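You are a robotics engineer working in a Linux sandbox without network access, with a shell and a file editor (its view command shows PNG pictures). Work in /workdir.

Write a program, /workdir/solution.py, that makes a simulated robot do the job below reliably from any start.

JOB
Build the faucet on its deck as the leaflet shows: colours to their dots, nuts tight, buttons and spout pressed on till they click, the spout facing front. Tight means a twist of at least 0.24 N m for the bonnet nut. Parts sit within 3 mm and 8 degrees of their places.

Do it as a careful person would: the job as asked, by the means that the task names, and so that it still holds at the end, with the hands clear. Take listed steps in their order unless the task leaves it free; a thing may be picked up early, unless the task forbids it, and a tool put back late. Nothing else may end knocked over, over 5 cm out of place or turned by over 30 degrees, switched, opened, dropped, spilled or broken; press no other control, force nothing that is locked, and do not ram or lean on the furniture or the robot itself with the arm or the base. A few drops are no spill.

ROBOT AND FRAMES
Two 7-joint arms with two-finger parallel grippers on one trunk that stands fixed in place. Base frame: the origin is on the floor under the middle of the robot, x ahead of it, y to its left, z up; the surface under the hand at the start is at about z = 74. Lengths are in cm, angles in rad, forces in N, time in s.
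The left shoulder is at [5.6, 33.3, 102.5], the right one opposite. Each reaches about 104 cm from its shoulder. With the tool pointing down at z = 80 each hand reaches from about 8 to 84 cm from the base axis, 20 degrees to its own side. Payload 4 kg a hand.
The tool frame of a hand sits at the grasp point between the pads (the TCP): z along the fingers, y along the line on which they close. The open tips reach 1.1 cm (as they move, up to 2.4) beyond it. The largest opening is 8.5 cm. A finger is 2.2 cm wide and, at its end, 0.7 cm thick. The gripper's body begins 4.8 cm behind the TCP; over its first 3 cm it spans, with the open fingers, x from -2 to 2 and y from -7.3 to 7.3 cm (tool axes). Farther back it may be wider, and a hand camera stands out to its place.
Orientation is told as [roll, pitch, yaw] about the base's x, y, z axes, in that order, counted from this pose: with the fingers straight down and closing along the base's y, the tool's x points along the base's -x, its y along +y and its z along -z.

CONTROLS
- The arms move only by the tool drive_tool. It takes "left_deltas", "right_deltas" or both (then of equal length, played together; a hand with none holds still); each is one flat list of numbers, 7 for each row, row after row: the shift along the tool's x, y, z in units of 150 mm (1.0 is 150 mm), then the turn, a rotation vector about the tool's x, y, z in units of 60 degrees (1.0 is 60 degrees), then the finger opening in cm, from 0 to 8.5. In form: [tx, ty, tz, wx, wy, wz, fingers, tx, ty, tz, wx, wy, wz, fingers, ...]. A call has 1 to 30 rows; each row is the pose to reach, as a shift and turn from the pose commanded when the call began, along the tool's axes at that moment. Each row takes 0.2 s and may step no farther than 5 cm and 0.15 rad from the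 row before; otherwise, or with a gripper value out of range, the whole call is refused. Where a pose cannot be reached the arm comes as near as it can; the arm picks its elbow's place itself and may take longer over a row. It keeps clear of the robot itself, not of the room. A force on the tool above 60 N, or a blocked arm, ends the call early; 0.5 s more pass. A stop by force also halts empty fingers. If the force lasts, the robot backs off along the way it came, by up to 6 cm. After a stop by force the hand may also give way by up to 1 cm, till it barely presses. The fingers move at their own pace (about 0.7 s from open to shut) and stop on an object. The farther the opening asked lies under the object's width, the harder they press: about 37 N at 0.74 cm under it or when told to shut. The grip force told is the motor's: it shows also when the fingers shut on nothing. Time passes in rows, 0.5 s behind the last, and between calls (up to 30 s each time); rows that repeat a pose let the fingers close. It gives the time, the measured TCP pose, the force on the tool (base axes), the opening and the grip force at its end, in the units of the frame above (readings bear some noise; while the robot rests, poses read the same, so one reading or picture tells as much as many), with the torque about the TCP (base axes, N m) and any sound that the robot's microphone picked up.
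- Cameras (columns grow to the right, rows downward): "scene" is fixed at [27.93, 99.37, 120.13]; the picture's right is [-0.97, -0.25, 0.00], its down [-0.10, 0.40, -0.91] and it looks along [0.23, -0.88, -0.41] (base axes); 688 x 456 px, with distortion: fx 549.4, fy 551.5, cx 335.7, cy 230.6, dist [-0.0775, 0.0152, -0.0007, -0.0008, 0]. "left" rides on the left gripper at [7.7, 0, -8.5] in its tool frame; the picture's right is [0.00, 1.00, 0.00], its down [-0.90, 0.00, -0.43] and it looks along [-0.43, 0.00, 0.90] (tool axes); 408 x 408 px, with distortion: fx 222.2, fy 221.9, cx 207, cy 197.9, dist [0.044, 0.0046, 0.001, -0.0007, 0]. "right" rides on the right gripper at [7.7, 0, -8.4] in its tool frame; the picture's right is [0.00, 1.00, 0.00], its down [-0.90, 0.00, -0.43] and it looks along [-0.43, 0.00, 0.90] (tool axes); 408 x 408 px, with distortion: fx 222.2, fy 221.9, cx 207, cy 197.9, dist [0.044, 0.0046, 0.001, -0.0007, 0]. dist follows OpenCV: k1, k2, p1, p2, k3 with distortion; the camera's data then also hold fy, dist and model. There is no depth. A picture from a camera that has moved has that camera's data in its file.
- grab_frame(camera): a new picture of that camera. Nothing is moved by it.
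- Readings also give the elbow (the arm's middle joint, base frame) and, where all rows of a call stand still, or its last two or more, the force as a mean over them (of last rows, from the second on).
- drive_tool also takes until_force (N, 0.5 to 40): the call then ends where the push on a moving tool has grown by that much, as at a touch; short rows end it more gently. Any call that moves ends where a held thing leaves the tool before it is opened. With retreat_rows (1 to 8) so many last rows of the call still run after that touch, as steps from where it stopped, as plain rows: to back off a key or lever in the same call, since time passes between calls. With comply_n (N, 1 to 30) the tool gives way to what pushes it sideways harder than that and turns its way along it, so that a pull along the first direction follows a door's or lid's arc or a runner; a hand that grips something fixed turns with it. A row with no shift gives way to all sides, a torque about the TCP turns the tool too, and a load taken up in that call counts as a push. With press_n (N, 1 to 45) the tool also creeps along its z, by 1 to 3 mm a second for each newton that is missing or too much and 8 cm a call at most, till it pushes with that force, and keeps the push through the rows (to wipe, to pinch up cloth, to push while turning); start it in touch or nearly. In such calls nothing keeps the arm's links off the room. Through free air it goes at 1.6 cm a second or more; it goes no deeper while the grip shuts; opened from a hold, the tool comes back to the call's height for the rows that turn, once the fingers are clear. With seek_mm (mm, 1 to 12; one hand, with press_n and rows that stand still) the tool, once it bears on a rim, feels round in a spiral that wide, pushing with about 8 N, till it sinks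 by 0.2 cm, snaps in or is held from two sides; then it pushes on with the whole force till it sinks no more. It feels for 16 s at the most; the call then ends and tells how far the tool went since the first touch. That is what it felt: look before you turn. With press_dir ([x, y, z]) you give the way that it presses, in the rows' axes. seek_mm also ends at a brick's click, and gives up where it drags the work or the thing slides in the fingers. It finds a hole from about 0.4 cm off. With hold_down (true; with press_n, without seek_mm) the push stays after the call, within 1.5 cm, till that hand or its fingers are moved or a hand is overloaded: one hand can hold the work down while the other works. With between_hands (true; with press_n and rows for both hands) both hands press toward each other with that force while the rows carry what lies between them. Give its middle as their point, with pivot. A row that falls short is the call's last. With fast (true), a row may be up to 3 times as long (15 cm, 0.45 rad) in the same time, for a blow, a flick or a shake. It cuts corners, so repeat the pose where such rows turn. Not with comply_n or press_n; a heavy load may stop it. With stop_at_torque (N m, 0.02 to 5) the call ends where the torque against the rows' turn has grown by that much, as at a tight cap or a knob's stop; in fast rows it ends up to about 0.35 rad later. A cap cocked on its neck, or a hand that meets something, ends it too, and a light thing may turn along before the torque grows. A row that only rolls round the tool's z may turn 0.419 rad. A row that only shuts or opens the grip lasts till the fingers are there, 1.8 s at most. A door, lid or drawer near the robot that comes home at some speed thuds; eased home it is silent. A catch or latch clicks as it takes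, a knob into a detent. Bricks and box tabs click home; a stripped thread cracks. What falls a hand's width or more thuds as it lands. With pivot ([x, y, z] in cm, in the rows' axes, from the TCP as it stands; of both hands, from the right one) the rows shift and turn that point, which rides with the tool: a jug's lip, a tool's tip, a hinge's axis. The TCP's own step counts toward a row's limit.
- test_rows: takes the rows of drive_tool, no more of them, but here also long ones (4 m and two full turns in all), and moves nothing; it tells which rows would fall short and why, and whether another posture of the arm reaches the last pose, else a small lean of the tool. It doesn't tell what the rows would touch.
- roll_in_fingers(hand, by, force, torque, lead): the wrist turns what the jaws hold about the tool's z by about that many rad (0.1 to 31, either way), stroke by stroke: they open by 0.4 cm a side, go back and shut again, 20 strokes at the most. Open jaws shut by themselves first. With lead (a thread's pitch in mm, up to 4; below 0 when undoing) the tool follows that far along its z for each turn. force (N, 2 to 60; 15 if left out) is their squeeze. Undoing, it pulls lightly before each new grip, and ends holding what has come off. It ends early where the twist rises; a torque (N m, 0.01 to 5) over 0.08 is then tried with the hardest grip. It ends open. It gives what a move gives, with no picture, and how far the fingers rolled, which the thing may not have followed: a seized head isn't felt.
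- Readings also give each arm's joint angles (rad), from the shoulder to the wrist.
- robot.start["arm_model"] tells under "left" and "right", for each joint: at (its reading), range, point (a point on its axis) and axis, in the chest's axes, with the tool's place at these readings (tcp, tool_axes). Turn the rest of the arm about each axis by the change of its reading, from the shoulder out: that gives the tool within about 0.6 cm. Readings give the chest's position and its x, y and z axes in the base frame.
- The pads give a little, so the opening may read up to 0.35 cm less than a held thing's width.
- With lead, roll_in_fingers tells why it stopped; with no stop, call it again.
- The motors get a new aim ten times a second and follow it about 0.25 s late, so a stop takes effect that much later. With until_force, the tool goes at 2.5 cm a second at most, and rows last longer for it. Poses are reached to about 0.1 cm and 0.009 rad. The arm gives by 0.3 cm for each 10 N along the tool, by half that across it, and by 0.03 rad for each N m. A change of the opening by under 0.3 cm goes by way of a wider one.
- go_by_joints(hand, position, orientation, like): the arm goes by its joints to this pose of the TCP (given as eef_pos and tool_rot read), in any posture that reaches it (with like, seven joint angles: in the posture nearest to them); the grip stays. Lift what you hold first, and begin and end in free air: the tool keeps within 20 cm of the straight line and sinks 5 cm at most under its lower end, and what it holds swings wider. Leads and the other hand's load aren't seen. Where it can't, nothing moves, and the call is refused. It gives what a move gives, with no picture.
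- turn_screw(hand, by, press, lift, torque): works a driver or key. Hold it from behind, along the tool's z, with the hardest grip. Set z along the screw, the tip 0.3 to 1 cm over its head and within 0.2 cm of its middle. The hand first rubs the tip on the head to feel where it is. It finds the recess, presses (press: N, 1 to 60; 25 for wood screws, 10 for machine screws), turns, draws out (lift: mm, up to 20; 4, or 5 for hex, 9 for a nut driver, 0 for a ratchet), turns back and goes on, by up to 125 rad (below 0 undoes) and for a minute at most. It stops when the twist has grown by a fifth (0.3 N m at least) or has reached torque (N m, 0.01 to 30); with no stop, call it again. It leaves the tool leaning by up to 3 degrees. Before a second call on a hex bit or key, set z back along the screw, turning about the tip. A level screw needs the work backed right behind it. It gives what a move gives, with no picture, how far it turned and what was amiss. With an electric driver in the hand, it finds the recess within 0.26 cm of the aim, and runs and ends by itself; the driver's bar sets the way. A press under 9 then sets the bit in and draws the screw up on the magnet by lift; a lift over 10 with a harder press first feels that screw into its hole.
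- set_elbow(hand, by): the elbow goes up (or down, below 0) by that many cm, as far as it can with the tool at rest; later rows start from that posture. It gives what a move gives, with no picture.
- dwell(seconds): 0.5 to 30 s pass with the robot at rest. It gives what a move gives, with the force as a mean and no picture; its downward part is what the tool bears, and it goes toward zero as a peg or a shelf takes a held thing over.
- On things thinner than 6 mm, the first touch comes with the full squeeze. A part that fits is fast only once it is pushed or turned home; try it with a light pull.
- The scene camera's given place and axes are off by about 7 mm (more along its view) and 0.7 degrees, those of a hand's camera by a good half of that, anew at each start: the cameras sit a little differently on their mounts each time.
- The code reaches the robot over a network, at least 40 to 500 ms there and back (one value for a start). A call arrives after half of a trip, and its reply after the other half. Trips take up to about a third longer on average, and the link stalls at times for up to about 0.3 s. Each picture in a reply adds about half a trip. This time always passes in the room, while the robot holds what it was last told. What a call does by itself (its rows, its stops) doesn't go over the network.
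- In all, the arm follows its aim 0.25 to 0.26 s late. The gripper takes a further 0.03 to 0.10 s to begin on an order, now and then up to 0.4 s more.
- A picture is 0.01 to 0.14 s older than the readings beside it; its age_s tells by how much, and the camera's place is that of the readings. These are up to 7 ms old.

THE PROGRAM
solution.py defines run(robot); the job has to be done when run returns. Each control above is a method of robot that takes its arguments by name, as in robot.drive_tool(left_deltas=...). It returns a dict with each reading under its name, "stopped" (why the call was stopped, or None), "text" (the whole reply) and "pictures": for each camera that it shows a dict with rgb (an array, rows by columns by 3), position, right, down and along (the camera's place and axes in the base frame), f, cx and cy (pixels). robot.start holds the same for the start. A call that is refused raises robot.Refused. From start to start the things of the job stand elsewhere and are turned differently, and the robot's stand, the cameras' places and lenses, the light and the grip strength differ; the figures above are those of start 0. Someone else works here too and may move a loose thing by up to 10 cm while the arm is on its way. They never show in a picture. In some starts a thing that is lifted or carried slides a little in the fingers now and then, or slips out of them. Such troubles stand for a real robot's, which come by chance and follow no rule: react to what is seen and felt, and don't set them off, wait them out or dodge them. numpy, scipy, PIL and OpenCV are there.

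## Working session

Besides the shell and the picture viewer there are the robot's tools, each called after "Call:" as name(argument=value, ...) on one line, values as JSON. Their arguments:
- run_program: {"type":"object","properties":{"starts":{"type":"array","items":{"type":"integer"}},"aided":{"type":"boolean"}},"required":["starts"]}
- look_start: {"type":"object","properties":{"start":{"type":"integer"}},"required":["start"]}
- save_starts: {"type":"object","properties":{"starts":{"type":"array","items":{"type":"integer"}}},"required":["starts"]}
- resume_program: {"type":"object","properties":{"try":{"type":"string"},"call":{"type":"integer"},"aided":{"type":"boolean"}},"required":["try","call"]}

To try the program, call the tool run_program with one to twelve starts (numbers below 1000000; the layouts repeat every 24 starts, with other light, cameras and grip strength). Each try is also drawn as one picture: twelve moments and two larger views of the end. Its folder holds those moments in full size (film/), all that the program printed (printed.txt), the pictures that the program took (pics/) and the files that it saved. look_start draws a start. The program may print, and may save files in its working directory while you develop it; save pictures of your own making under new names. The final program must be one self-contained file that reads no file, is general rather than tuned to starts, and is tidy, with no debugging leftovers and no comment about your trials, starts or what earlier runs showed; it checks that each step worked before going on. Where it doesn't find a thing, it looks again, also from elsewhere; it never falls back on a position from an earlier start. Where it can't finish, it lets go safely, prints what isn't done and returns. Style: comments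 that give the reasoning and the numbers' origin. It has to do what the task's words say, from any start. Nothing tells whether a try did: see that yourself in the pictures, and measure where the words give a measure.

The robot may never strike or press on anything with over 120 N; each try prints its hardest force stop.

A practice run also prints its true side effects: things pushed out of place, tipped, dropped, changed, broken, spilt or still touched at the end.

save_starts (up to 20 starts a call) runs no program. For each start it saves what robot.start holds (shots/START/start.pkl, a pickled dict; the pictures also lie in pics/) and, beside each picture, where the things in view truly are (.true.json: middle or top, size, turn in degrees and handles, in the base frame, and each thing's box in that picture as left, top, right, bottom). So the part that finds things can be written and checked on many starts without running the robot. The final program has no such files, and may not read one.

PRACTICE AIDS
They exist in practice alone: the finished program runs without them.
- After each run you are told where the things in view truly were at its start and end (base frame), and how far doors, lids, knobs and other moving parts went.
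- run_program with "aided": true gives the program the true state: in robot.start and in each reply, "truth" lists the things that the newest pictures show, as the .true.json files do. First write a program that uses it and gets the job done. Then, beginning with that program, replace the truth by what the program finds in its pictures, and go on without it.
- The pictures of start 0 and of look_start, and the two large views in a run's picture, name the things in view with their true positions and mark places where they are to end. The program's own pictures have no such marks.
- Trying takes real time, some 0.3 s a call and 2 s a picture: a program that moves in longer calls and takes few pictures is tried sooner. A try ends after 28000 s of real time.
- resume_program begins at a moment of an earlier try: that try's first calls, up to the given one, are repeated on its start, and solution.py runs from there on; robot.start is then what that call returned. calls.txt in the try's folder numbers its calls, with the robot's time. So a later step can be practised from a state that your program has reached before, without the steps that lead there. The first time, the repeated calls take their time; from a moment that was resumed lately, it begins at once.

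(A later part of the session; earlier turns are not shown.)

```bash
cd /workdir && cat src/a_head.py src/b_shapes.py
```

```text
"""Builds the kitchen faucet of the leaflet on its deck.

The hand cameras survey the bench and are calibrated on the deck.  Each part is then
found by its colours, measured by fitting its outline to close pictures, gripped with
the hand and the lean that reach it, set in by feel and looked at once more.

Lengths are in cm, angles in rad, forces in N.  The sizes of the parts, the deck and the
gripper were measured in calibrated camera pictures, to about half a millimetre.
"""
import itertools
from dataclasses import dataclass, replace

import cv2
import numpy as np
from scipy.optimize import least_squares
from scipy.spatial.transform import Rotation

PI = np.pi
EX, EY, UP = np.eye(3)
TABLE = 74.0
BENCH = np.array([[26.0, -78.0], [98.0, 70.0]])   # corners of the stretch that the arms can work

# The deck, from the foot of its middle post: x to the back, y to the left; heights over the floor.
DECK_TOP = TABLE + 3.4
VALVE_TOP = DECK_TOP + 2.95
POST_TOP = DECK_TOP + 6.0
VALVE_Y, DOT_X, HOLE_Y = 10.2, -4.2, -18.8
DECK_MIDDLE_Y, DECK_HALF = -4.0, (5.5, 18.5)

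# The leaflet's stand: half its width, its height, and how far it leans back per cm of height.
LEAFLET_HALF, LEAFLET_HEIGHT, LEAFLET_LEAN = 20.5, 26.5, 0.54

# The spout: radius of its bend, and the height over its foot at which the bend begins.
BEND, BEND_Z = 4.5, 8.6


class Trouble(Exception):
    """A step went wrong in a way that another attempt may mend."""


class Dropped(Trouble):
    def __init__(self, thing):
        super().__init__("the part left the fingers")
        self.thing = thing   # where it was last held


class Missing(Trouble):
    def __init__(self, thing):
        super().__init__("the part is not in sight")
        self.thing = thing   # where it was last seen


class GiveUp(Exception):
    """The job cannot be carried on."""


def unit(v):
    v = np.asarray(v, float)
    return v / np.maximum(np.linalg.norm(v, axis=-1, keepdims=True), 1e-9)


def turn(rotvec):
    return Rotation.from_rotvec(rotvec).as_matrix()


def heading(angle):
    return np.array([np.cos(angle), np.sin(angle), 0.0])


def circle(centre, radius, count=16):
    return centre + radius * np.array([heading(2 * PI * k / count) for k in range(count)])


def wrap(angle, period=2 * PI):
    return (angle + period / 2) % period - period / 2


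def apart(a, b):
    """Distance seen from above."""
    return float(np.hypot(a[0] - b[0], a[1] - b[1]))


def ramp(x, zero, one):
    return np.clip((x - zero) / (one - zero), 0, 1).astype(np.float32)


# ---------------------------------------------------------------------------------- shapes

class Lathe:
    """A round body about its own z, with the edges that a camera sees on it.

    outer and bore are lists of (radius, height); rings are the corners that show as edges.
    """

    def __init__(self, outer, bore=((0, 0), (0, 1)), rings=(), at=(0, 0, 0), axis=UP):
        self.outer, self.bore, self.rings = np.array(outer, float), np.array(bore, float), rings
        self.at = np.array(at, float)
        self.axes = Rotation.align_vectors([axis], [UP])[0].as_matrix()

    def inside(self, points):
        q = (points - self.at) @ self.axes
        rho, z = np.hypot(q[..., 0], q[..., 1]), q[..., 2]
        bore = np.interp(z, self.bore[:, 1], self.bore[:, 0])
        skin = 0.035   # so that a point on the surface does not hide itself
        return ((z > self.outer[0, 1] + skin) & (z < self.outer[-1, 1] - skin)
                & (rho < np.interp(z, self.outer[:, 1], self.outer[:, 0]) - skin)
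                & ((bore == 0) | (rho > bore + skin)))

    def edges(self, eye):
        """Points and directions of the rings and of the flanks' outline, six to the cm."""
        eye = (eye - self.at) @ self.axes
        points, along = [np.zeros((0, 3))], [np.zeros((0, 3))]
        for r, z in self.rings:
            a = np.linspace(0, 2 * PI, 4 * int(max(5, 9 * r)), endpoint=False)
            points.append(np.c_[r * np.cos(a), r * np.sin(a), np.full(len(a), z)])
            along.append(np.c_[-np.sin(a), np.cos(a), 0 * a])
        facing, off = np.arctan2(eye[1], eye[0]), max(np.hypot(eye[0], eye[1]), 1e-6)
        for (r0, z0), (r1, z1) in zip(self.outer, self.outer[1:]):
            grazing = (r0 + (r1 - r0) / max(z1 - z0, 1e-6) * (eye[2] - z0)) / off
            if z1 - z0 < 0.5 or abs(grazing) > 0.9:
                continue
            for a in (facing + np.arccos(grazing), facing - np.arccos(grazing)):
                foot, top = r0 * heading(a) + z0 * UP, r1 * heading(a) + z1 * UP
                n = max(1, int(6 * np.linalg.norm(np.cross(top - foot, unit(eye - foot)))))
                points.append(foot + (np.arange(n)[:, None] + 0.5) / n * (top - foot))
                along.append(np.tile(unit(top - foot), (n, 1)))
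        return np.vstack(points) @ self.axes.T + self.at, np.vstack(along) @ self.axes.T

    def surface(self, scale=1.0):
        """Points on the outer surface, for the room that the body takes."""
        return np.vstack([circle(z * UP, scale * r, 12) for r, z in self.outer]) @ self.axes.T + self.at


def seen_edges(shape, eye):
    """The edges of a shape (a list of lathes) that it does not hide from the eye itself."""
    points, along = (np.vstack(x) for x in zip(*(piece.edges(eye) for piece in shape)))
    steps = np.linspace(0.35, 3.3, 40)[:, None] ** 2
    sight = points[:, None] + unit(eye - points)[:, None] * steps
    hidden = np.any([piece.inside(sight).any(1) for piece in shape], 0)
    return points[~hidden], along[~hidden]


def flat(*radii):
    return [Lathe([(0, 0), (0, 0.01)], rings=[(r, 0) for r in radii])]


def spout_line(angles):
    """The middle of the spout's bend; its foot is at the origin and its outlet toward +x."""
    return np.c_[BEND * (1 - np.cos(angles)), 0 * angles, BEND_Z + BEND * np.sin(angles)]


def spout_shape():
    line = spout_line(np.linspace(0, PI, 11))
    bend = [Lathe([(0.9, -0.1), (0.9, np.linalg.norm(b - a) + 0.1)], at=a, axis=unit(b - a))
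            for a, b in zip(line, line[1:])]
    return bend + [Lathe([(1.35, 0), (1.35, 3.7), (1.05, 4.7), (0.9, 4.7), (0.9, BEND_Z)],
                         rings=[(1.35, 0), (1.05, 4.7)]),
                   Lathe([(1.1, 6.2), (1.1, 7.7), (0.9, 7.7), (0.9, BEND_Z)],
                         rings=[(1.1, 6.2), (1.1, 7.7)], at=2 * BEND * EX)]


def handle_shape():
    arm = [(0.45, 1.0), (0.45, 2.3), (0.65, 2.45), (0.65, 2.75), (0.38, 3.0)]
    return [Lathe([(1.1, 0), (1.1, 2)], [(0.43, 0), (0.43, 2)], [(1.1, 0), (1.1, 2), (0.43, 2)])] + [
        Lathe(arm, rings=[(0.65, 2.6), (0.38, 3.0)], at=1.2 * UP, axis=heading(k * PI / 2)) for k in range(4)]


@dataclass(eq=False)
class Kind:
    """One sort of part.

    tint is its main colour class.  zones tell how it looks from above when it stands: (tint,
    height, inner radius, outer radius), where a tint with a leading "-" must be absent and
    "own" stands for the part's red or blue.  width is what the jaws close on, tip the height
    of their ends over the part's foot, and lean the most that the tool may lean when the part
    is set into its place.
    """
    name: str
    shape: list
    tint: str
    zones: list
    width: float
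    tip: float
    lean: float

    def __post_init__(self):
        self.surface = np.vstack([piece.surface() for piece in self.shape])
        self.height = self.surface[:, 2].max()
        self.radius = np.hypot(*self.surface[:, :2].T).max()
        self.middle = (self.surface.min(0) + self.surface.max(0)) / 2
        self.reach = np.linalg.norm(self.surface - self.middle, axis=1).max()


GASKET = Kind(
    "gasket", [Lathe([(2.6, 0), (2.6, 0.4)], [(1.5, 0), (1.5, 0.4)], [(2.6, 0), (2.6, 0.4), (1.5, 0.4)])],
    "dark", [("dark", 0.4, 1.7, 2.35), ("-dark", 0.4, 0, 1.0), ("-dark", 0.3, 3.1, 3.5)],
    width=5.2, tip=-0.25, lean=0.65)
CARTRIDGE = Kind(
    "cartridge", [Lathe([(0.95, 0.1), (0.95, 2.1), (1.28, 2.1), (1.28, 2.5), (0.72, 2.5), (0.72, 3.7), (0.38, 3.7),
                         (0.38, 7.1)], rings=[(0.95, 0.1), (1.28, 2.1), (1.28, 2.5), (0.36, 7.07)])],
    "own", [("own", 2.4, 0.6, 1.1), ("warm", 6.4, 0, 0.2), ("-own", 2.3, 2.0, 2.5)],
    width=0.8, tip=4.6, lean=0.65)
NUT = Kind(
    "bonnet nut", [Lathe([(1.8, 0), (1.8, 1.6)], [(1.45, 0), (1.45, 1.2), (0.8, 1.2), (0.8, 1.6)],
                         [(1.78, 0), (1.8, 1.57), (0.8, 1.6), (1.45, 0)])],
    "warm", [("warm", 1.6, 1.0, 1.6), ("-warm", 0.8, 2.5, 2.9), ("-pale", 1.6, 0, 0.5)],
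    width=3.55, tip=0.3, lean=0.36)
COVER = Kind(
    "valve cover", [Lathe([(2.6, 0), (2.6, 1.2), (2.35, 1.6), (2.2, 4.2), (0.55, 4.7)],
                          [(2.05, 0), (2.05, 4.0), (0.55, 4.0), (0.55, 4.7)], [(2.6, 0), (2.2, 4.2), (0.55, 4.7)])],
    "grey", [("grey", 4.45, 0.8, 1.9), ("mat", 2.3, 3.6, 4.1), ("-dark", 4.45, 0.8, 1.9)],
    width=4.55, tip=2.0, lean=0.65)
HANDLE = Kind(
    "cross handle", handle_shape(),
    "grey", [("grey", 2.0, 0.5, 1.0), ("cross", 1.3, 1.5, 2.8), ("mat", 1.0, 3.6, 4.0)],
    width=3.3, tip=0.3, lean=0.36)
BUTTON = Kind(
    "index button", [Lathe([(0.93, 0), (0.93, 1.1), (0.5, 1.33)], [(0.43, 0), (0.43, 0.9), (0, 0.9)],
                           [(0.92, 0.03), (0.93, 1.08), (0.43, 0)])],
    "own", [("own", 1.0, 0, 0.65), ("-own", 0.7, 1.45, 1.9), ("-warm", 5.2, 0, 0.3)],
    width=1.88, tip=0.25, lean=0.36)
BUSH = Kind(
    "swivel bush", [Lathe([(1.39, 0), (1.39, 2)], [(0.95, 0), (0.95, 2)], [(1.39, 0), (1.39, 2), (0.98, 2)])],
    "grey", [("white", 2.0, 1.0, 1.3), ("-white", 2.0, 0, 0.5), ("mat", 1.0, 2.1, 2.7)],
    width=2.75, tip=0.4, lean=0.65)
FLANGE = Kind(
    "spout flange", [Lathe([(2.6, 0), (2.6, 0.85), (2.1, 1.4)], [(1.5, 0), (1.5, 1.4)],
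                           [(2.6, 0), (2.6, 0.85), (2.1, 1.4), (1.5, 1.4)])],
    "grey", [("grey", 1.25, 1.65, 2.35), ("mat", 0.7, 0, 0.8), ("mat", 0.5, 3.1, 3.6)],
    width=5.18, tip=0.17, lean=0.36)
SPOUT = Kind("spout", spout_shape(), "grey", [], width=1.8, tip=7.9, lean=0.36)
COLLAR = Kind(
    "sprayer collar", [Lathe([(1.35, 0), (1.35, 1.8), (2.1, 1.8), (2.1, 3)], [(0.95, 0), (0.95, 2.6), (1.2, 3)],
                             [(1.35, 0), (2.1, 1.8), (2.1, 3), (0.95, 2.6)])],
    "dark", [("-mat", 3.0, 1.2, 1.9), ("dark", 2.8, 0.8, 1.9), ("mat", 2.3, 2.8, 3.3)],
    width=4.15, tip=1.95, lean=0.36)
SPRAYER = Kind(
    "side sprayer", [Lathe([(0.85, 0), (0.85, 2.2), (1.28, 2.2), (1.4, 8.5), (1.5, 8.6), (1.75, 9.3), (1.75, 10.3),
                            (1.4, 10.8)], rings=[(0.85, 0), (1.28, 2.2), (1.5, 8.6), (1.75, 9.3), (1.75, 10.3)])],
    "grey", [("grey", 10.6, 0, 1.2), ("dark", 10.0, 1.3, 1.6), ("-black", 10.8, 0, 0.5), ("-dark", 9.7, 2.4, 2.9)],
    width=3.45, tip=8.2, lean=0.65)
REVERSIBLE = (GASKET, BUSH)   # the same either way up

# The parts that lie about on the bench: (kind, colour, how many).
KIT = [(GASKET, None, 3), (CARTRIDGE, "red", 1), (CARTRIDGE, "blue", 1), (NUT, None, 2), (COVER, None, 2),
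       (HANDLE, None, 2), (BUTTON, "red", 1), (BUTTON, "blue", 1), (BUSH, None, 1), (FLANGE, None, 1),
       (COLLAR, None, 1), (SPRAYER, None, 1)]
RACK_TOP = TABLE + 1.4    # the gaskets lie on pedestals
HOLDER_TOP = TABLE + 1.1  # the spout stands on a peg in a wooden block


@dataclass(eq=False)
class Thing:
    """A part and where it is: the middle of its foot and its axes."""
    kind: Kind
    colour: str
    pos: np.ndarray
    axes: np.ndarray

    @property
    def name(self):
        return f"{self.colour} {self.kind.name}" if self.colour else self.kind.name

    @property
    def yaw(self):
        return np.arctan2(self.axes[1, 0], self.axes[0, 0])

    @property
    def middle(self):
        return self.pos + self.axes @ self.kind.middle

    def surface(self):
        return self.kind.surface @ self.axes.T + self.pos

    def columns(self):
        """The room that it takes, as (outline, top) for each of its pieces."""
        clouds = [piece.surface() @ self.axes.T + self.pos for piece in self.kind.shape]
        return [(cloud, cloud[:, 2].max()) for cloud in clouds]

    def within(self, pos, axes):
        """The same part, told in the frame with that origin and those axes."""
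        return replace(self, pos=(self.pos - pos) @ axes, axes=axes.T @ self.axes)

    def carried(self, pos, axes):
        """The reverse of within."""
        return replace(self, pos=pos + axes @ self.pos, axes=axes @ self.axes)
```

```bash
cd /workdir && cat src/h_job.py
```

```text
# --------------------------------------------------------------------------------- the job

NUT_TORQUE = 0.36   # 0.24 is asked; the wrist's reading scatters by some 0.04
NUT_PITCH = 2.0     # mm
NUT_TIGHT = 2.2     # height of the tight nut over the deck


@dataclass(eq=False)
class Step:
    """One picture of the leaflet: which part, on which site along the deck, and its foot's height over the deck."""
    kind: Kind
    colour: str
    site: float
    seat: float

    def __str__(self):
        place = {0: "middle post", HOLE_Y: "sprayer hole"}.get(self.site, "left valve" if self.site > 0 else "right valve")
        return f"{self.colour + ' ' if self.colour else ''}{self.kind.name} at the {place}"


def leaflet_steps(sides):
    steps = [Step(GASKET, None, site, 0.0) for site in (VALVE_Y, 0, -VALVE_Y)]
    for colour in ("red", "blue"):
        site = sides[colour] * VALVE_Y
        steps += [Step(CARTRIDGE, colour, site, 0.85), Step(NUT, None, site, 2.75), Step(COVER, None, site, 0.4),
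                  Step(HANDLE, None, site, 5.1), Step(BUTTON, colour, site, 7.1)]
    return steps + [Step(BUSH, None, 0, 0.8), Step(FLANGE, None, 0, 0.4), Step(SPOUT, None, 0, 2.8),
                    Step(COLLAR, None, HOLE_Y, -1.8), Step(SPRAYER, None, HOLE_Y, -1.2)]


class Job(Bench):

    def goal(self, step):
        """The part of a step as it is to stand: handles square to the deck, the spout's outlet to the front."""
        return Thing(step.kind, step.colour, self.deck.at(0, step.site, DECK_TOP + step.seat), turn((self.deck.yaw + PI) * UP))

    def rim(self, step):
        """The highest point of what already stands on a step's site."""
        return float(self.room().tops(np.array([self.goal(step).pos]), 0.5)[0])

    def plan_step(self, thing, step):
        # The fingers may end below a gasket, so on the deck it is let go a little above its seat.
        goal = self.goal(step)
        goal.pos[2] += max(0.05 - step.kind.tip, 0)
        return plan_carry(self.arms, thing, self.room(without=thing), goal, self.room(without=thing, site=step.site), step.kind.lean)

    # ---- taking and leaving

    def approach(self, thing, planner):
        """Hover over a part and measure it, till it stays where it is.  Returns the plan for it."""
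        for _ in range(4):
            carry, was = planner(thing), thing.pos
            if carry is None:
                raise Trouble(f"no way to grip the {thing.name}")
            arm, take = carry.arm, carry.take
            self.engage(arm)
            arm.travel(take.shifted(-8 * take.axes[:, 2]), self.room(), opening=min(thing.kind.width + 4, 8.5))
            view = arm.look()
            if not self.sight([view], thing, 2.5) and not self.sight([view], thing, 12):
                raise Missing(thing)
            if apart(was, thing.pos) < 1.5:
                bearing = min(grip_bearings(thing, take.bearing), key=lambda b: abs(b - take.bearing))
                return replace(carry, take=grip_pose(thing, bearing, take.tilt))
        raise Trouble(f"the {thing.name} does not stay in its place")

    def pick(self, thing, carry):
        arm, take, kind = carry.arm, carry.take, thing.kind
        arm.opening = kind.width + ROOM_TO_GRIP
        body = gripper_points(arm.opening)
        over = max(self.room().lowest(take, body, 1.25) + 0.8, take.pos[2] + 1.5)
        arm.move(take.at_height(max(over, arm.aim.pos[2])), take.at_height(over))
        if arm.lower(take.pos[2], 4, 0.5) and arm.pose().pos[2] > take.pos[2] + 0.4:
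            raise Trouble(f"the fingers met something on their way to the {thing.name}")
        arm.settle(take)
        arm.set_jaws(kind.width - 1.5)
        note("grip", thing.name, arm.read("width"), arm.read("gripper_force"), arm.pose().pos - take.pos, round(take.bearing, 2), take.tilt)  # DEV
        if abs(arm.read("width") - kind.width) > 0.3 or arm.read("gripper_force") < 5:
            arm.set_jaws(kind.width + ROOM_TO_GRIP)
            raise Trouble(f"the jaws did not close on the {thing.name}")
        if kind is HANDLE:
            thing.axes = turn((arm.pose().bearing + PI / 4) * UP)   # the jaws square it to themselves
        arm.held = thing.within(*arm.frame())
        arm.held.pos[1] = 0                                         # and they draw any part to their middle
        self.loose.remove(thing)
        dev_held(arm, "gripped")  # DEV
        if thing.pos[2] > TABLE + 1:
            arm.move(arm.aim.shifted((4 if kind is SPOUT else 1.5) * UP), step=0.7)   # gently off its peg

    def holding_pose(self, arm, pos, bearing):
        """The pose in which the held part stands upright with its foot at pos."""
        axis = arm.held.axes[:, 2]
        pose = Pose(np.zeros(3), bearing, np.arctan2(axis[0], -axis[2]))
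        return pose.shifted(pos - pose.axes @ arm.held.pos)

    def let_go(self, arm):
        """Open without pushing, and rise clear of the part.  Returns the part."""
        thing = arm.load()
        arm.drive(2 * [replace(arm.aim, pos=arm.pose().pos)])
        arm.held = None
        arm.set_jaws(thing.kind.width + ROOM_TO_LET_GO)
        clear = thing.surface()[:, 2].max() + 1.0 + tip_reach(arm.opening)
        arm.move(arm.aim.at_height(max(clear, arm.aim.pos[2] + 6)), step=2.0)
        return thing

    def set_down(self, arm, spot, bearing):
        pose = self.holding_pose(arm, spot, bearing)
        arm.travel(pose, self.room())
        arm.lower(pose.pos[2] - 1.0, 3, 0.25)
        thing = self.let_go(arm)
        thing.pos[2], thing.axes = TABLE, turn(thing.yaw * UP)
        self.loose.append(thing)
        return thing

    def free_spots(self, thing, toward):
        """Bare places on the mat for a part, the least out of its way first."""
        spots = np.array([(x, y, TABLE) for x in np.arange(36, 76, 3.0) for y in np.arange(-54, 55, 3.0)])
        spots = spots[self.room(without=thing).tops(spots, 5.0) < TABLE + 0.1]
        spots = [spot for spot in spots if depth_inside(self.mat, spot) > 7]
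        return sorted(spots, key=lambda spot: apart(spot, thing.pos) + apart(spot, toward))

    def bring_nearer(self, thing, step):
        """Set a part down where an arm can take it on to its place."""
        room = self.room(without=thing)
        for spot in self.free_spots(thing, self.goal(step).pos):
            there = replace(thing, pos=spot)

            def planner(part):
                return plan_carry(self.arms, part, room, there, room, TILTS[-1])

            if planner(thing) and self.plan_step(there, step):
                carry = self.approach(thing, planner)
                self.pick(thing, carry)
                return self.set_down(carry.arm, spot, carry.put.bearing)
        raise Trouble(f"the {thing.name} cannot be reached")

    # ---- setting in

    def insert(self, arm, step, bearing):
        """Lower the held part to its seat; wherever it bears too early, feel round for the way on."""
        goal, rim = self.goal(step), self.rim(step)
        if step.kind is SPOUT:
            bearing = arm.aim.bearing + wrap(goal.yaw - arm.held.carried(arm.aim.pos, arm.aim.axes).yaw)
        seated = self.holding_pose(arm, goal.pos, bearing)
        above = seated.shifted((rim + 0.7 - goal.pos[2]) * UP)
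        arm.travel(above, self.room())
        arm.move(above)
        arm.settle(above)
        dev_held(arm, "above")  # DEV
        was, seeks = np.inf, 0
        for _ in range(10):
            # A chamfer's sideways push ends the call too, but leaves the hand nearer the middle.
            touched = arm.lower(seated.pos[2] - 0.6, 4 if was == np.inf else 7, 0.3)
            high = arm.load().pos[2] - goal.pos[2]
            note("insert", step, touched, round(high, 2), arm.load().pos[:2] - goal.pos[:2], arm.heard)  # DEV
            if high < 0.45:
                return
            if high > was - 0.1:
                if seeks == 2:
                    break
                arm.drive([arm.aim], press_n=8, seek_mm=4, press_dir=(-UP @ arm.aim.axes).tolist())
                arm.aim, seeks = arm.pose(), seeks + 1
            was = high
        raise Trouble(f"the {step.kind.name} did not go on")

    def press_home(self, arm):
        """Press the held part down, harder each time, till it clicks."""
        for force in (10, 20, 30):
            if "snap" in arm.heard or "click" in arm.heard:
                return
            arm.lower(arm.aim.pos[2] - 0.03 * force - 0.6, force, 0.15)
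            arm.drive(2 * [replace(arm.aim, pos=arm.pose().pos)])
            note("press", force, arm.load().pos, arm.heard)  # DEV
        if "snap" not in arm.heard and "click" not in arm.heard:
            raise Trouble("no click was heard")

    def tighten(self, nut, step):
        room = self.room(site=step.site)
        cost, pose, arm = min(((*best_grip(arm, nut, 0.0, room, ROOM_TO_GRIP), arm) for arm in self.arms), key=lambda o: o[0])
        self.engage(arm)
        arm.travel(pose, self.room(), opening=NUT.width + ROOM_TO_GRIP)
        arm.lower(pose.pos[2], 4, 0.5)
        arm.settle(pose)
        rolled = 0.0
        for _ in range(3):
            stop = arm.call("roll_in_fingers", hand=arm.hand, by=25, lead=NUT_PITCH, torque=NUT_TORQUE)
            arm.aim, arm.opening = arm.pose(), arm.read("width")
            rolled += arm.reply["fingers rolled"]
            note("roll", rolled, stop, arm.aim.pos - pose.pos, arm.heard)  # DEV
            if stop:
                break
        arm.move(arm.aim.shifted(8 * UP), step=2.0)
        if "torque asked" not in stop:
            raise GiveUp("the nut did not come tight")
        nut.pos[2] = DECK_TOP + NUT_TIGHT

    def mount(self, step):
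        parts = [thing for thing in self.loose if (thing.kind, thing.colour) == (step.kind, step.colour)]
        if not parts:
            raise Missing(None)
        plans = [(self.plan_step(thing, step), thing) for thing in parts]
        plan, thing = min(plans, key=lambda p: p[0].cost + 0.01 * apart(p[1].pos, self.goal(step).pos) if p[0] else np.inf)
        note("plan", step, thing.pos, plan and (plan.arm.hand, round(plan.cost, 2), plan.take, round(plan.put.bearing, 2)))  # DEV
        if plan is None:
            thing = self.bring_nearer(thing, step)
        carry = self.approach(thing, lambda part: self.plan_step(part, step))
        self.pick(thing, carry)
        arm = carry.arm
        arm.heard = ""
        self.insert(arm, step, carry.put.bearing)
        if step.kind in (BUTTON, SPOUT):
            self.press_home(arm)
        self.let_go(arm)
        part = self.goal(step)
        self.mounted.append(part)
        dev_after(arm, part)  # DEV
        if step.kind is NUT:
            self.tighten(part, step)

    def recover(self, trouble):
        for arm in self.arms:
            if arm.held:
                arm.move(arm.aim.shifted(3 * UP), step=1.0)
                spot = self.free_spots(arm.load(), arm.load().pos)[0]
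                self.set_down(arm, spot, arm.aim.bearing)
        if isinstance(trouble, (Dropped, Missing)):
            self.restock()

    def build(self):
        self.explore()
        for step in leaflet_steps(self.deck.sides):
            for _ in range(3):
                try:
                    self.mount(step)
                    break
                except Trouble as trouble:
                    print(f"{step}: {trouble}")
                    self.recover(trouble)
            else:
                print(f"NOT DONE {step}")
        for arm in self.arms:
            arm.park(self.room())
        print("done")
        dev_final(self)  # DEV


def run(robot):
    Job(robot).build()
```

```bash
cd /workdir && cat src/e_plan.py src/f_arm.py
```

```text
# -------------------------------------------------------------------------------- planning

FINGERS_DOWN = np.diag([1.0, -1.0, -1.0])
READING_ZERO = np.diag([-1.0, 1.0, -1.0])   # the tool's axes when tool_rot reads zero
TILTS = (0.0, 0.12, 0.24, 0.36, 0.5, 0.65, 0.8)
WRIST_BACK, STRETCH = 30.95, 72.5   # TCP to wrist, and shoulder to wrist 1 cm short of the straight arm
ROOM_TO_GRIP, ROOM_TO_LET_GO = 2.2, 1.6   # how much wider than the part the jaws open


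@dataclass(eq=False)
class Pose:
    """The TCP, the bearing of the hand's camera side, and how far the fingers lean to that side."""
    pos: np.ndarray
    bearing: float
    tilt: float = 0.0

    @property
    def axes(self):
        return turn(self.bearing * UP) @ turn(-self.tilt * EY) @ FINGERS_DOWN

    def shifted(self, by):
        return replace(self, pos=self.pos + by)

    def at_height(self, z):
        return replace(self, pos=np.r_[self.pos[:2], z])

    def toward(self, other, step):
        """Poses on the straight way to another, at most step and 0.13 rad apart; the last is the other."""
        turning = np.hypot(other.bearing - self.bearing, other.tilt - self.tilt)
        count = max(1, int(np.ceil(max(np.linalg.norm(other.pos - self.pos) / step, turning / 0.13))))
        return [Pose(*(a + k / count * (b - a) for a, b in
                       ((self.pos, other.pos), (self.bearing, other.bearing), (self.tilt, other.tilt))))
                for k in range(1, count + 1)]


def gripper_points(*openings):
    """Points on the hand's outside in the tool frame, about 1 cm apart."""
    def grid(xs, ys, zs):
        return [(x, side * y, z) for x in xs for y in ys for z in zs for side in (1, -1)]

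    points = (grid((-2, 0, 2), np.arange(0, 7.4, 1.04), [-4.8])       # palm and links
              + grid((6.3, 7.4, 8.5, 9.6), (0, 0.85, 1.7), [-7.6])    # camera
              + grid((-5, -4), (0, 1.2, 2.4), [-8.5])                 # box across from it
              + grid((5, 6.5, 8), (0, 1.6, 3.2, 4.7), (-14, -16)))    # housing behind it
    for opening in openings:
        half, tip = opening / 2, tip_reach(opening)
        points += grid((-1.1, 0, 1.1), (half, half + 0.7), [tip])
        points += grid((-1.1, 0, 1.1), (half, half + 1.45), tip - np.array([0.6, 1.6, 2.6]))
        for back in (3.5, 4.3, 5.1, 5.9):
            points += grid((-2, 0, 2), (half, min(7.3, half + 1.5 + 1.3 * (back - 3.2))), [tip - back])
    return np.vstack([points] + [circle(z * UP, 4.7) for z in (-8, -12, -16, -21, -26, -31)])


class Room:
    """The height of all that stands on the bench, from columns (outline, top)."""
    CELL, LOW = 0.25, BENCH[0] - 30

    def __init__(self, columns, floor=TABLE):
        tops = np.full(((BENCH[1] + 30 - self.LOW) / self.CELL).astype(int), floor, np.float32)
        for outline, top in sorted(columns, key=lambda column: column[1]):
            corners = np.round((outline[:, 1::-1] - self.LOW[::-1]) / self.CELL).astype(np.int32)
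            cv2.fillConvexPoly(tops, cv2.convexHull(corners), float(max(top, floor)))
        self.widened = {0: tops}

    def tops(self, points, margin):
        """The highest top within margin of each point."""
        if margin not in self.widened:
            size = 2 * int(round(margin / self.CELL)) + 1
            self.widened[margin] = cv2.dilate(self.widened[0], cv2.getStructuringElement(cv2.MORPH_ELLIPSE, (size, size)))
        tops = self.widened[margin]
        cells = np.clip(np.round((points[:, :2] - self.LOW) / self.CELL).astype(int), 0, np.array(tops.shape) - 1)
        return tops[cells[:, 0], cells[:, 1]]

    def level(self, points, radius):
        """Whether there is only table, or only deck, within radius of each point."""
        around = np.vstack([circle(0 * UP, r) for r in (0, radius / 2, radius)])
        tops = self.tops((points[:, None] + around).reshape(-1, 3), 0).reshape(-1, len(around))
        return np.isclose(tops, TABLE).all(1) | np.isclose(tops, DECK_TOP).all(1)

    def lowest(self, pose, body, margin):
        """The height of the TCP at which a body (points in the tool frame) comes down on something."""
        offsets = body @ pose.axes.T
        return float((self.tops(pose.pos + offsets, margin) - offsets[:, 2]).max())

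    def route(self, start, goal, body, least):
        """A way from above start to above goal that keeps 2 cm from everything, and no higher than that.

        It climbs and sinks at 45 degrees and does not dip between two obstacles.
        """
        poses = [start] + start.toward(goal, 2.4)
        need = np.array([max(self.lowest(pose, body, 2.0) + 1.8, least) for pose in poses])
        need[0], need[-1] = max(need[0], start.pos[2]), max(need[-1], goal.pos[2])
        rows = np.arange(len(poses))
        z = (need - 2.4 * np.abs(rows[:, None] - rows)).max(1)
        z = np.minimum(np.maximum.accumulate(z), np.maximum.accumulate(z[::-1])[::-1])
        return [pose.at_height(height) for pose, height in zip(poses, z)]


def grip_pose(thing, bearing, tilt):
    """Where the tool stands to grip an upright part.

    A leaning finger's lower corner comes to the height of kind.tip, and the part's axis
    runs through the middle of the finger's section 0.8 cm above that corner.
    """
    pose = Pose(np.zeros(3), bearing, tilt)
    slope = max(np.tan(abs(tilt)), 1e-6)
    middle = (min(0.8 / slope, 2.2 / np.cos(tilt) - 0.8 * slope) - 0.8 * slope) / 2
    side = 1 if tilt >= 0 else -1
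    corner = thing.pos + thing.kind.tip * UP - side * middle * heading(bearing)
    return pose.shifted(corner + pose.axes @ [side * 1.1, 0, -tip_reach(thing.kind.width)])


def grip_bearings(thing, outward):
    """Bearings at which the jaws can take a part, within the wrist's range round outward."""
    if thing.kind is HANDLE:
        bearings = thing.yaw + PI / 4 + np.arange(4) * PI / 2   # the fingers go between its arms
    elif thing.kind is SPOUT:
        bearings = np.array([thing.yaw + PI])                   # the bend passes out under the palm
    else:
        bearings = outward + np.arange(24) * PI / 12
    return [outward + d for d in wrap(bearings - outward) if abs(d) < 2.3]


def pose_cost(arm, pose, room, body):
    """What a working pose costs: lean, twist, stretch and crowding.  Infinite where it cannot be had."""
    stretch = arm.stretch(pose.shifted(8 * UP))               # it is approached from 8 cm higher
    if stretch > STRETCH or arm.side * pose.pos[1] < -30:     # farther across, it would meet the other arm
        return np.inf
    tight = [room.lowest(pose, body, margin) > pose.pos[2] + 0.02 for margin in (0.25, 0.75, 1.25, 2.0)]
    if tight[0]:
        return np.inf
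    return (1.5 * abs(pose.tilt) + 0.15 * abs(pose.bearing - arm.outward(pose.pos)) + 0.005 * stretch
            + 0.1 * max(stretch - 68, 0) + np.dot(tight[1:], (1.2, 0.5, 0.2)))


def best_grip(arm, thing, tilt, room, slack):
    """The cheapest way for one arm to hold a part where it stands: (cost, pose)."""
    body = gripper_points(thing.kind.width, thing.kind.width + slack)
    poses = [grip_pose(thing, bearing, tilt) for bearing in grip_bearings(thing, arm.outward(thing.pos))]
    return min(((pose_cost(arm, pose, room, body), pose) for pose in poses),
               key=lambda option: option[0], default=(np.inf, None))


@dataclass
class Carry:
    """A planned move of a part by one arm; the lean stays the same, so the part stays upright."""
    cost: float
    arm: object
    take: Pose
    put: Pose


def plan_carry(arms, thing, from_room, goal, to_room, most_tilt):
    plans = []
    for arm, tilt in itertools.product(arms, (t for t in TILTS if t <= most_tilt)):
        take_cost, take = best_grip(arm, thing, tilt, from_room, ROOM_TO_GRIP)
        if take_cost < np.inf:
            put_cost, put = best_grip(arm, goal, tilt, to_room, ROOM_TO_LET_GO)
            if put_cost < np.inf:
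                plans.append(Carry(take_cost + put_cost, arm, take, put))
    return min(plans, key=lambda plan: plan.cost, default=None)


# ------------------------------------------------------------------------------------ arms

SHOULDER = np.array([5.6, 33.3, 0.0])   # from the chest
SAFE_TIPS = TABLE + 13.0                # empty fingers travel over the tallest loose part, wherever it may be


class Arm:
    """One arm.  Rows count from the commanded pose, which no reading tells, so it is kept in aim."""

    def __init__(self, robot, hand):
        self.robot, self.hand, self.side = robot, hand, 1 if hand == "left" else -1
        self.reply = robot.start
        self.shoulder = np.array(robot.start["chest position"]) + SHOULDER * [1, self.side, 1]
        self.rest = Pose(np.array([42.0, 52.0 * self.side, TABLE + 26]), 0.0)
        self.opening = self.read("width")
        self.aim = self.pose()
        self.held = None     # the part in the jaws, in the tool frame
        self.heard = ""
        self.camera = Camera(robot.start["pictures"][hand], *self.frame())

    def read(self, name):
        return self.reply[f"{self.hand}_{name}"]

    def frame(self):
        return (np.array(self.read("eef_pos"), float),
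                Rotation.from_euler("xyz", self.read("tool_rot")).as_matrix() @ READING_ZERO)

    def outward(self, pos):
        return np.arctan2(pos[1] - self.shoulder[1], pos[0] - self.shoulder[0])

    def stretch(self, pose):
        """The distance from the shoulder to the wrist in a pose."""
        return np.linalg.norm(pose.pos - WRIST_BACK * pose.axes[:, 2] - self.shoulder)

    def pose(self):
        """The measured pose; the last joint tells which way round the bearing counts."""
        pos, axes = self.frame()
        roughly = self.outward(pos) - self.side * self.read("joint angles")[6]
        bearing = roughly + wrap(np.arctan2(axes[0, 1], -axes[1, 1]) - roughly)
        return Pose(pos, bearing, np.arctan2(axes[2, 0], -axes[2, 2]))

    def load(self):
        """The held part in the base frame."""
        return self.held.carried(*self.frame())

    def look(self):
        reply = self.robot.grab_frame(camera=self.hand)
        self.heard += str(reply.get("heard", ""))
        dev_look(self, reply)  # DEV
        return View(reply["pictures"][self.hand], self.camera, self.read("width"), *self.frame())

    def call(self, control, **arguments):
        try:
            self.reply = getattr(self.robot, control)(**arguments)
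        except self.robot.Refused as refusal:
            raise Trouble(f"the {self.hand} arm refused a move ({refusal})") from None
        self.heard += str(self.reply.get("heard", ""))
        return self.reply["stopped"] or ""

    def drive(self, poses, **options):
        """Go through poses, one to a row.  Returns whether a touch asked for in options ended it."""
        for first in range(0, len(poses), 30):
            rows, origin, axes = [], self.aim.pos, self.aim.axes
            for pose in poses[first:first + 30]:
                twist = Rotation.from_matrix(axes.T @ pose.axes).as_rotvec()
                rows += [*((pose.pos - origin) @ axes / 15), *(twist / (PI / 3)), self.opening]
            stop = self.call("drive_tool", **{f"{self.hand}_deltas": [float(x) for x in rows]}, **options)
            short = any("out of reach" in key for key in self.reply)
            self.aim = self.pose() if stop or short else pose
            if "left the tool" in stop:
                raise self.lose()
            if short or (stop and not options):
                raise Trouble(f"the {self.hand} arm did not get there ({stop or 'out of reach'})")
            if stop:
                return True
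        return False

    def lose(self):
        """Note that the jaws are empty, and where the part was last."""
        lost, self.held = self.held and self.load(), None
        return Dropped(lost)

    def move(self, *goals, step=4.0):
        """A free move.  The arm arrives within about 0.15 cm, so the reading slowly mends the aim."""
        poses = [self.aim]
        for goal in goals:
            poses += poses[-1].toward(goal, step)
        self.drive(poses[1:] + 2 * poses[-1:])
        now = self.pose()
        self.aim = Pose(*(a + 0.3 * (b - a) for a, b in ((self.aim.pos, now.pos), (self.aim.bearing, now.bearing),
                                                         (self.aim.tilt, now.tilt))))

    def settle(self, goal):
        """Take out what is left of a move's error; friction in the joints leaves some 0.07 cm."""
        for _ in range(4):
            error = goal.pos - self.pose().pos
            if np.hypot(*error[:2]) < 0.05 and abs(error[2]) < 0.12:
                break
            self.drive(3 * [self.aim.shifted(0.8 * error)])
            self.check_jaws()

    def check_jaws(self):
        if self.held and self.read("width") < max(self.held.kind.width - 0.9, 0.3):
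            raise self.lose()

    def travel(self, goal, room, opening=None):
        """Go over all obstacles to above goal; it ends higher than goal where the room demands."""
        self.opening = self.opening if opening is None else opening
        body = gripper_points(self.read("width"), self.held.kind.width if self.held else self.opening)
        if self.held:
            way = room.route(self.aim, goal, np.vstack([body, self.held.surface()]), 0)
        else:
            way = room.route(self.aim, goal, body, SAFE_TIPS + tip_reach(self.opening))
        # The first pose is repeated, so that the lagging arm is up before it moves off.
        self.move(way[0], *way, step=3.5)
        self.check_jaws()

    def lower(self, z, force, step):
        """Go straight down till the TCP is at z or something pushes back.  Returns whether it touched."""
        poses = self.aim.toward(self.aim.at_height(z), step)
        return self.drive(poses + 2 * poses[-1:], until_force=force)

    def set_jaws(self, opening):
        self.opening = float(np.clip(opening, 0, 8.5))
        self.drive(4 * [self.aim])

    def take_posture(self, pose):
        """Go by the joints to a pose, elbow up and the last joint in the middle of its range."""
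        out = self.outward(pose.pos)
        like = [-self.side * out, 0.4, 0, 1.5, 0, 1.2, -self.side * (pose.bearing - out)]
        angles = Rotation.from_matrix(pose.axes @ READING_ZERO).as_euler("xyz")
        self.call("go_by_joints", hand=self.hand, position=pose.pos.tolist(), orientation=angles.tolist(),
                  like=[float(x) for x in like])
        self.aim = self.pose()

    def park(self, room):
        """Out of the other arm's way.  The elbow wanders from move to move; here it is set right."""
        if np.linalg.norm(self.aim.pos - self.rest.pos) > 1:
            self.travel(self.rest, room)
        if abs(self.read("joint angles")[2]) > 0.8:
            self.take_posture(self.rest)
```

```bash
cd /workdir && cat src/g_bench.py src/d_find2.py
```

```text
# ------------------------------------------------------------------------------- the bench

LOOKING_DOWN = 0.445   # the tilt at which a hand's camera looks straight down
SURVEY_Z = TABLE + 37
# Three staggered rows of camera places, (x, tilt, ys): every spot shows in two pictures at least,
# though the fingers hide a wedge of each.
SURVEY = [(43, 0.1, range(-66, 58, 20)), (56, 0.35, range(-56, 50, 20)), (73, LOOKING_DOWN, range(-66, 58, 20))]
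LEAST_SCORE = 0.22     # parts score 0.35 to 0.8, look-alikes under 0.2


class Bench:
    """What is known of the bench, and the looking that keeps it up to date."""

    def __init__(self, robot):
        self.arms = [Arm(robot, hand) for hand in ("left", "right")]
        self.deck = self.leaflet = self.mat = None
        self.fixtures = []   # columns of the racks and holders
        self.pedestals = []  # where the gaskets lay at first
        self.loose, self.mounted = [], []

    # ---- the room

    def room(self, without=None, site=None):
        """The obstacles; but for one loose part, or for what stands on one site of the deck."""
        if self.mat is None:
            return Room([], HOLDER_TOP + SPOUT.height)
        columns = [(self.deck.outline(), DECK_TOP)] + self.fixtures
        columns += [(circle(self.deck.at(0, y, 0), 1.4), top)
                    for y, top in ((VALVE_Y, VALVE_TOP), (0, POST_TOP), (-VALVE_Y, VALVE_TOP)) if y != site]
        columns += [(circle(pos, 1.5), RACK_TOP + 0.8) for pos in self.pedestals
                    if without is None or apart(pos, without.pos) > 1.5]
        for thing in self.loose + self.mounted:
            if thing is not without and (site is None or apart(thing.pos, self.deck.at(0, site, 0)) > 1.5):
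                columns += thing.columns()
        foot, yaw = self.leaflet
        for z in np.arange(0, LEAFLET_HEIGHT, 0.5):
            columns.append((rectangle(foot, yaw, (z * LEAFLET_LEAN, 18), LEAFLET_HALF), TABLE + z + 0.5))
        return Room(columns)

    def engage(self, arm):
        """Clear the way for one arm."""
        for other in self.arms:
            if other is not arm:
                other.park(self.room())

    def picture(self, arm, eye, bearing, tilt):
        """A picture from eye, or from as near to it as the arm reaches."""
        pose = Pose(np.zeros(3), bearing, tilt)
        pose = pose.shifted(eye - pose.axes @ arm.camera.mount_pos)
        while arm.stretch(pose) > STRETCH - 2:
            pose = pose.shifted(-heading(arm.outward(pose.pos)))
        self.engage(arm)
        arm.travel(pose, self.room(), opening=0)
        return arm.look()

    def nearer_arm(self, pos):
        return min(self.arms, key=lambda arm: apart(arm.shoulder, pos))

    # ---- the first look

    def explore(self):
        for arm in self.arms:
            arm.take_posture(arm.rest)
        views = self.survey()
        for arm in self.arms:
            arm.camera.mat = mat_colour([view.rgb for view in views if view.camera is arm.camera])
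        for view in views:
            view.refresh()
        self.deck = find_deck(views)
        if self.deck is None:
            views += self.survey(shift=(-6, -8))
            self.deck = find_deck(views)
        if self.deck is None:
            raise GiveUp("the deck was not found")
        spout_views = self.spot_spout(Plan(views, *BENCH))
        self.chart(views)   # good to a cm, which is enough to go near the deck
        self.calibrate(views)
        for view in spout_views:
            view.refresh()
        self.loose = [measure(spout_views, thing, 1.0)[0] for thing in self.loose if thing.kind is SPOUT]
        self.chart(views)

    def survey(self, shift=(0, 0)):
        return [self.picture(arm, np.array([x + shift[0], y + shift[1], SURVEY_Z]), 0.0, tilt)
                for arm in self.arms for row, (x, tilt, ys) in enumerate(SURVEY)
                for y in ys[::arm.side * (1 if row % 2 else -1)] if y * arm.side > 0]

    def calibrate(self, views):
        """Close pictures of the deck, from sides that tell a camera's shift from its turn."""
        for rise in (0, 3):
            for arm in self.arms:
                y, across = arm.side * 3, -arm.side * PI / 2
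                for x, y, z, bearing, tilt in ((-7, y, 22, 0, LOOKING_DOWN), (2, y, 21, 0, 0),
                                               (0, -2, 22, across, 0.25), (0, 2, 21, -across * 0.7, 0.1)):
                    views = views + [self.picture(arm, self.deck.at(x, y, DECK_TOP + z + rise), bearing, tilt)]
            misfit = calibrate(views, self.deck)
            note("calibration", misfit, self.deck, [arm.camera.error for arm in self.arms])  # DEV
            if misfit < 0.3:
                return
        raise GiveUp("the cameras could not be calibrated on the deck")

    def blocks(self, plan, mat):
        """Outlines of the wooden racks and holders on the mat."""
        found = outlines(plan, patches(plan, "wood", TABLE + 1.3, 1.0))
        return [outline for area, outline in found if area > 10 and depth_inside(mat, outline.mean(0)) > 0]

    def spot_spout(self, plan):
        """Its arch shows well only from the side, so each block gets two pictures, farthest from the deck first."""
        mat = outlines(plan, patches(plan, "mat", TABLE, 1.0))[0][1]
        middles = [(outline.min(0) + outline.max(0)) / 2 for outline in self.blocks(plan, mat)]
        for middle in sorted(middles, key=lambda pos: -apart(pos, self.deck.pos))[:4]:
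            views = [self.picture(self.nearer_arm(middle), np.r_[middle[:2] + (-5, y), SURVEY_Z], 0.0, LOOKING_DOWN)
                     for y in (-9, 9)]
            score, spout = find_spout(views, middle, 5.4)
            note("spout", middle, score, spout and (spout.pos, spout.yaw, spout.axes[:, 2]))  # DEV
            if score > 0.12:
                self.loose.append(spout)
                return views
        return []

    def chart(self, views):
        plan = Plan(views, *BENCH)
        self.mat = outlines(plan, patches(plan, "mat", TABLE, 1.0))[0][1]
        self.leaflet = find_leaflet(views, self.deck)[:2]
        self.take_stock(plan, first=True)
        self.pedestals = [thing.pos for thing in self.loose if thing.kind is GASKET]
        self.fixtures = []
        for outline in self.blocks(plan, self.mat):
            middle = outline.mean(0)
            if any(apart(middle, pos) < 7 for pos in self.pedestals):
                self.fixtures.append((outline, TABLE + 0.6))   # the board under the gaskets
            elif all(apart(middle, thing.pos) > 1.5 for thing in self.loose if thing.kind is not SPOUT):
                self.fixtures.append((outline, TABLE + 2.4))
        dev_chart(self, views)  # DEV

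    # ---- parts

    def open_ground(self, plan):
        """Where a part can lie: on the mat, 2 cm within its edge, but not under the deck or the leaflet."""
        mat = cv2.erode(plan.covered(self.mat).astype(np.uint8), np.ones((21, 21), np.uint8), borderValue=0) > 0
        return mat & ~plan.covered(self.deck.outline()) & ~plan.covered(rectangle(*self.leaflet, (0, 18), LEAFLET_HALF))

    def take_stock(self, plan, first=False):
        """Find all parts that are not on the deck yet; the best matches claim their places first."""
        ground, wanted, offers = self.open_ground(plan), {}, []
        for kind, colour, count in KIT:
            wanted[kind, colour] = count - sum(t.kind is kind and t.colour == colour for t in self.mounted)
            if wanted[kind, colour]:
                floor = RACK_TOP if kind is GASKET else TABLE
                offers += candidates(plan, kind, colour, floor, ground, wanted[kind, colour] + 4)
        self.loose = [thing for thing in self.loose if thing.kind is SPOUT]
        for score, thing in sorted(offers, key=lambda offer: -offer[0]):
            clash = any(apart(thing.pos, other.pos) < 0.8 * (thing.kind.radius + other.kind.radius)
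                        for other in self.loose if other.kind is not SPOUT)
            if score > LEAST_SCORE and wanted[thing.kind, thing.colour] and not clash:
                wanted[thing.kind, thing.colour] -= 1
                self.loose.append(thing)
                note("stock", thing.name, round(score, 2), thing.pos, round(thing.yaw, 2))  # DEV
            elif score > 0.15:  # DEV
                note("  rejected", thing.name, round(score, 2), thing.pos)  # DEV
        note("missing", [(k.name, c, n) for (k, c), n in wanted.items() if n])  # DEV

    def sight(self, views, thing, span):
        """Look for one part within span of its known place; if it is there, it gets its new place."""
        if thing.kind is SPOUT:
            # Seen end-on, its place cannot be bettered, only confirmed.
            offers = [(measure(views, thing, 0.3)[1], thing)]
        else:
            plan = Plan(views, thing.pos - span - 4, thing.pos + span + 4)
            ground = self.open_ground(plan) & (np.hypot(plan.x - thing.pos[0], plan.y - thing.pos[1]) < span)
            offers = [(score, found) for score, found in candidates(plan, thing.kind, thing.colour, thing.pos[2], ground, 3)
                      if all(apart(found.pos, other.pos) > 2 for other in self.loose if other is not thing)]
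        score, found = max(offers, key=lambda offer: offer[0], default=(0, None))
        note("sight", thing.name, span, round(score, 2), found and found.pos - thing.pos, found and round(found.yaw - thing.yaw, 2))  # DEV
        if score > LEAST_SCORE:
            thing.pos, thing.axes = found.pos, found.axes
        return score > LEAST_SCORE

    def restock(self):
        self.take_stock(Plan(self.survey(), *BENCH))


# A part that has fallen may lie in any attitude, on anything.

def resting_tips(kind):
    """The angles from upright at which a part rests on level ground: the long sides of its profile's hull."""
    if kind in (HANDLE, SPOUT):
        return np.array([0, PI] if kind is HANDLE else [PI / 2])
    profile = np.vstack([kind.shape[0].outer, kind.shape[0].outer * [-1, 1]]).astype(np.float32)
    hull = cv2.convexHull(profile)[:, 0]
    sides = np.roll(hull, -1, 0) - hull
    return np.array([abs(np.arctan2(dz, dr)) for dr, dz in sides if dz >= 0 and np.hypot(dr, dz) > 0.8])


def attitudes(kind, tips):
    """A part's axes at some angles from upright, in all directions, about 0.26 rad apart."""
    spins = {HANDLE: np.arange(6) * PI / 12, SPOUT: [PI / 2, -PI / 2]}.get(kind, [0.0])
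    return [turn(way * UP) @ turn(tip * EY) @ turn(about * UP) for about in spins
            for tip in tips if tip < 1.6 or kind not in REVERSIBLE
            for way in np.linspace(0, 2 * PI, max(1, round(24 * np.sin(tip))), endpoint=False)]


def colour_share(views, thing, shifts):
    """How much of a part shows its colour, for each of some shifts of it."""
    body = np.vstack([piece.surface(0.8) for piece in thing.kind.shape])
    points = body[::len(body) // 25 + 1] @ thing.axes.T + thing.pos + shifts[:, None]
    tint = thing.kind.tint.replace("own", thing.colour or "")
    total, seen = sum((np.array(view.sample(tint, view.pixels(points))) for view in views),
                      np.zeros((2, *points.shape[:2]))).sum(2)
    return total / np.maximum(seen, points.shape[1])


def scan(views, thing, shifts):
    """The best of some shifts of a part, by its colour and its edges: (score, part)."""
    share = colour_share(views, thing, shifts)
    shifts, share = shifts[share > 0.3], share[share > 0.3]
    total, count = np.zeros(len(shifts)), 0
    for view in views if len(shifts) else []:
        points, _, normal = edges_in_view(view, thing.kind.shape, thing.pos + shifts.mean(0), thing.axes)
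        few = slice(0, None, len(points) // 50 + 1)
        if len(points) >= 8:
            moved = view.pixels(points[few] + (shifts - shifts.mean(0))[:, None]).astype(np.float32)
            total, count = total + view.edge_strength(moved, normal[few]).sum(1), count + moved.shape[1]
    if not count:
        return 0.0, thing
    score = np.sqrt(share) * total / count
    return score.max(), replace(thing, pos=thing.pos + shifts[np.argmax(score)])


def measure_fallen(views, thing, level, span=0.3):
    """Fit a fallen part, on level ground by its place and yaw, else in all its freedoms.  Returns (score, part)."""
    twist = min(2 * span / thing.kind.reach, 0.3)
    freedoms = on_table(span) + [spin(UP, twist)]
    if not level:
        freedoms += [slide(UP, 1.5 * span), spin(EX, twist), spin(EY, twist)]
    pos, axes, quality = fit(views, thing.kind.shape, thing.pos, thing.axes, freedoms, thing.middle)
    found = replace(thing, pos=pos, axes=axes)
    return quality * np.sqrt(colour_share(views, found, np.zeros((1, 3)))[0]), found


def find_fallen(views, part, room, places, sites, credit):
    """How a part may lie, at one of the places or caught on one of the sites: (score, part), the best first.

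    credit(part) weighs what is found by how likely it is beforehand.
    """
    kind, offers = part.kind, []

    def on_ground(spots, axes, overhang):
        """The part's middle over those spots where it would stay: it touches on every side of its middle."""
        cloud = (kind.surface[::len(kind.surface) // 90 + 1] - kind.middle) @ axes.T
        under, beside = (room.tops((spots[:, None] + cloud).reshape(-1, 3), margin).reshape(len(spots), -1) - cloud[:, 2]
                         for margin in (0, 0.5))
        z = under.max(1)
        stays = ((beside > z[:, None] - 0.3) @ (cloud @ circle(0 * UP, 1, 8).T > -overhang)).all(1)
        middles = np.c_[spots[:, :2], z][stays]
        # The room's columns stand higher than the round and sloping things in them.
        return np.vstack([middles, middles[~room.level(middles, kind.radius)] - 0.7 * UP])

    def offer(spots, tips, on_tops=True):
        near = facing(views, spots.mean(0)) if len(spots) else []
        for axes in attitudes(kind, tips) if len(near) > 1 else []:
            middles = on_ground(spots, axes, 1.3 if tips is resting else 0.3) if on_tops else spots
            if len(middles):
                offers.append((*scan(near, replace(part, pos=-axes @ kind.middle, axes=axes), middles), tips is resting))

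    resting = resting_tips(kind)
    leaning = np.arange(*{HANDLE: (1, 4), SPOUT: (5, 8)}.get(kind, (1, 12))) * PI / 12
    tiles, level = np.floor(places[:, :2] / 6), room.level(places, kind.reach)
    for tile in np.unique(tiles, axis=0):
        inside = (tiles == tile).all(1)
        offer(places[inside], resting)
        offer(places[inside & ~level], leaning)
    caught = np.array(list(itertools.product(*2 * [np.arange(-1.2, 1.3, 0.3)], np.arange(0, 7, 0.5))))
    for site in sites:
        offer(site + caught, np.r_[0, leaning[:5]], on_tops=False)
    found = []
    for _, thing, rests in sorted(offers, key=lambda o: -o[0] * credit(o[1]) * (1.1 if o[2] else 1))[:20]:
        on_level = rests and room.level(thing.middle[None], 0.5)[0]
        score, thing = measure_fallen(facing(views, thing.middle, 4), thing, on_level)
        found.append((score * credit(thing) * (1 if on_level else 0.92), thing))
    return sorted(found, key=lambda o: -o[0])
```

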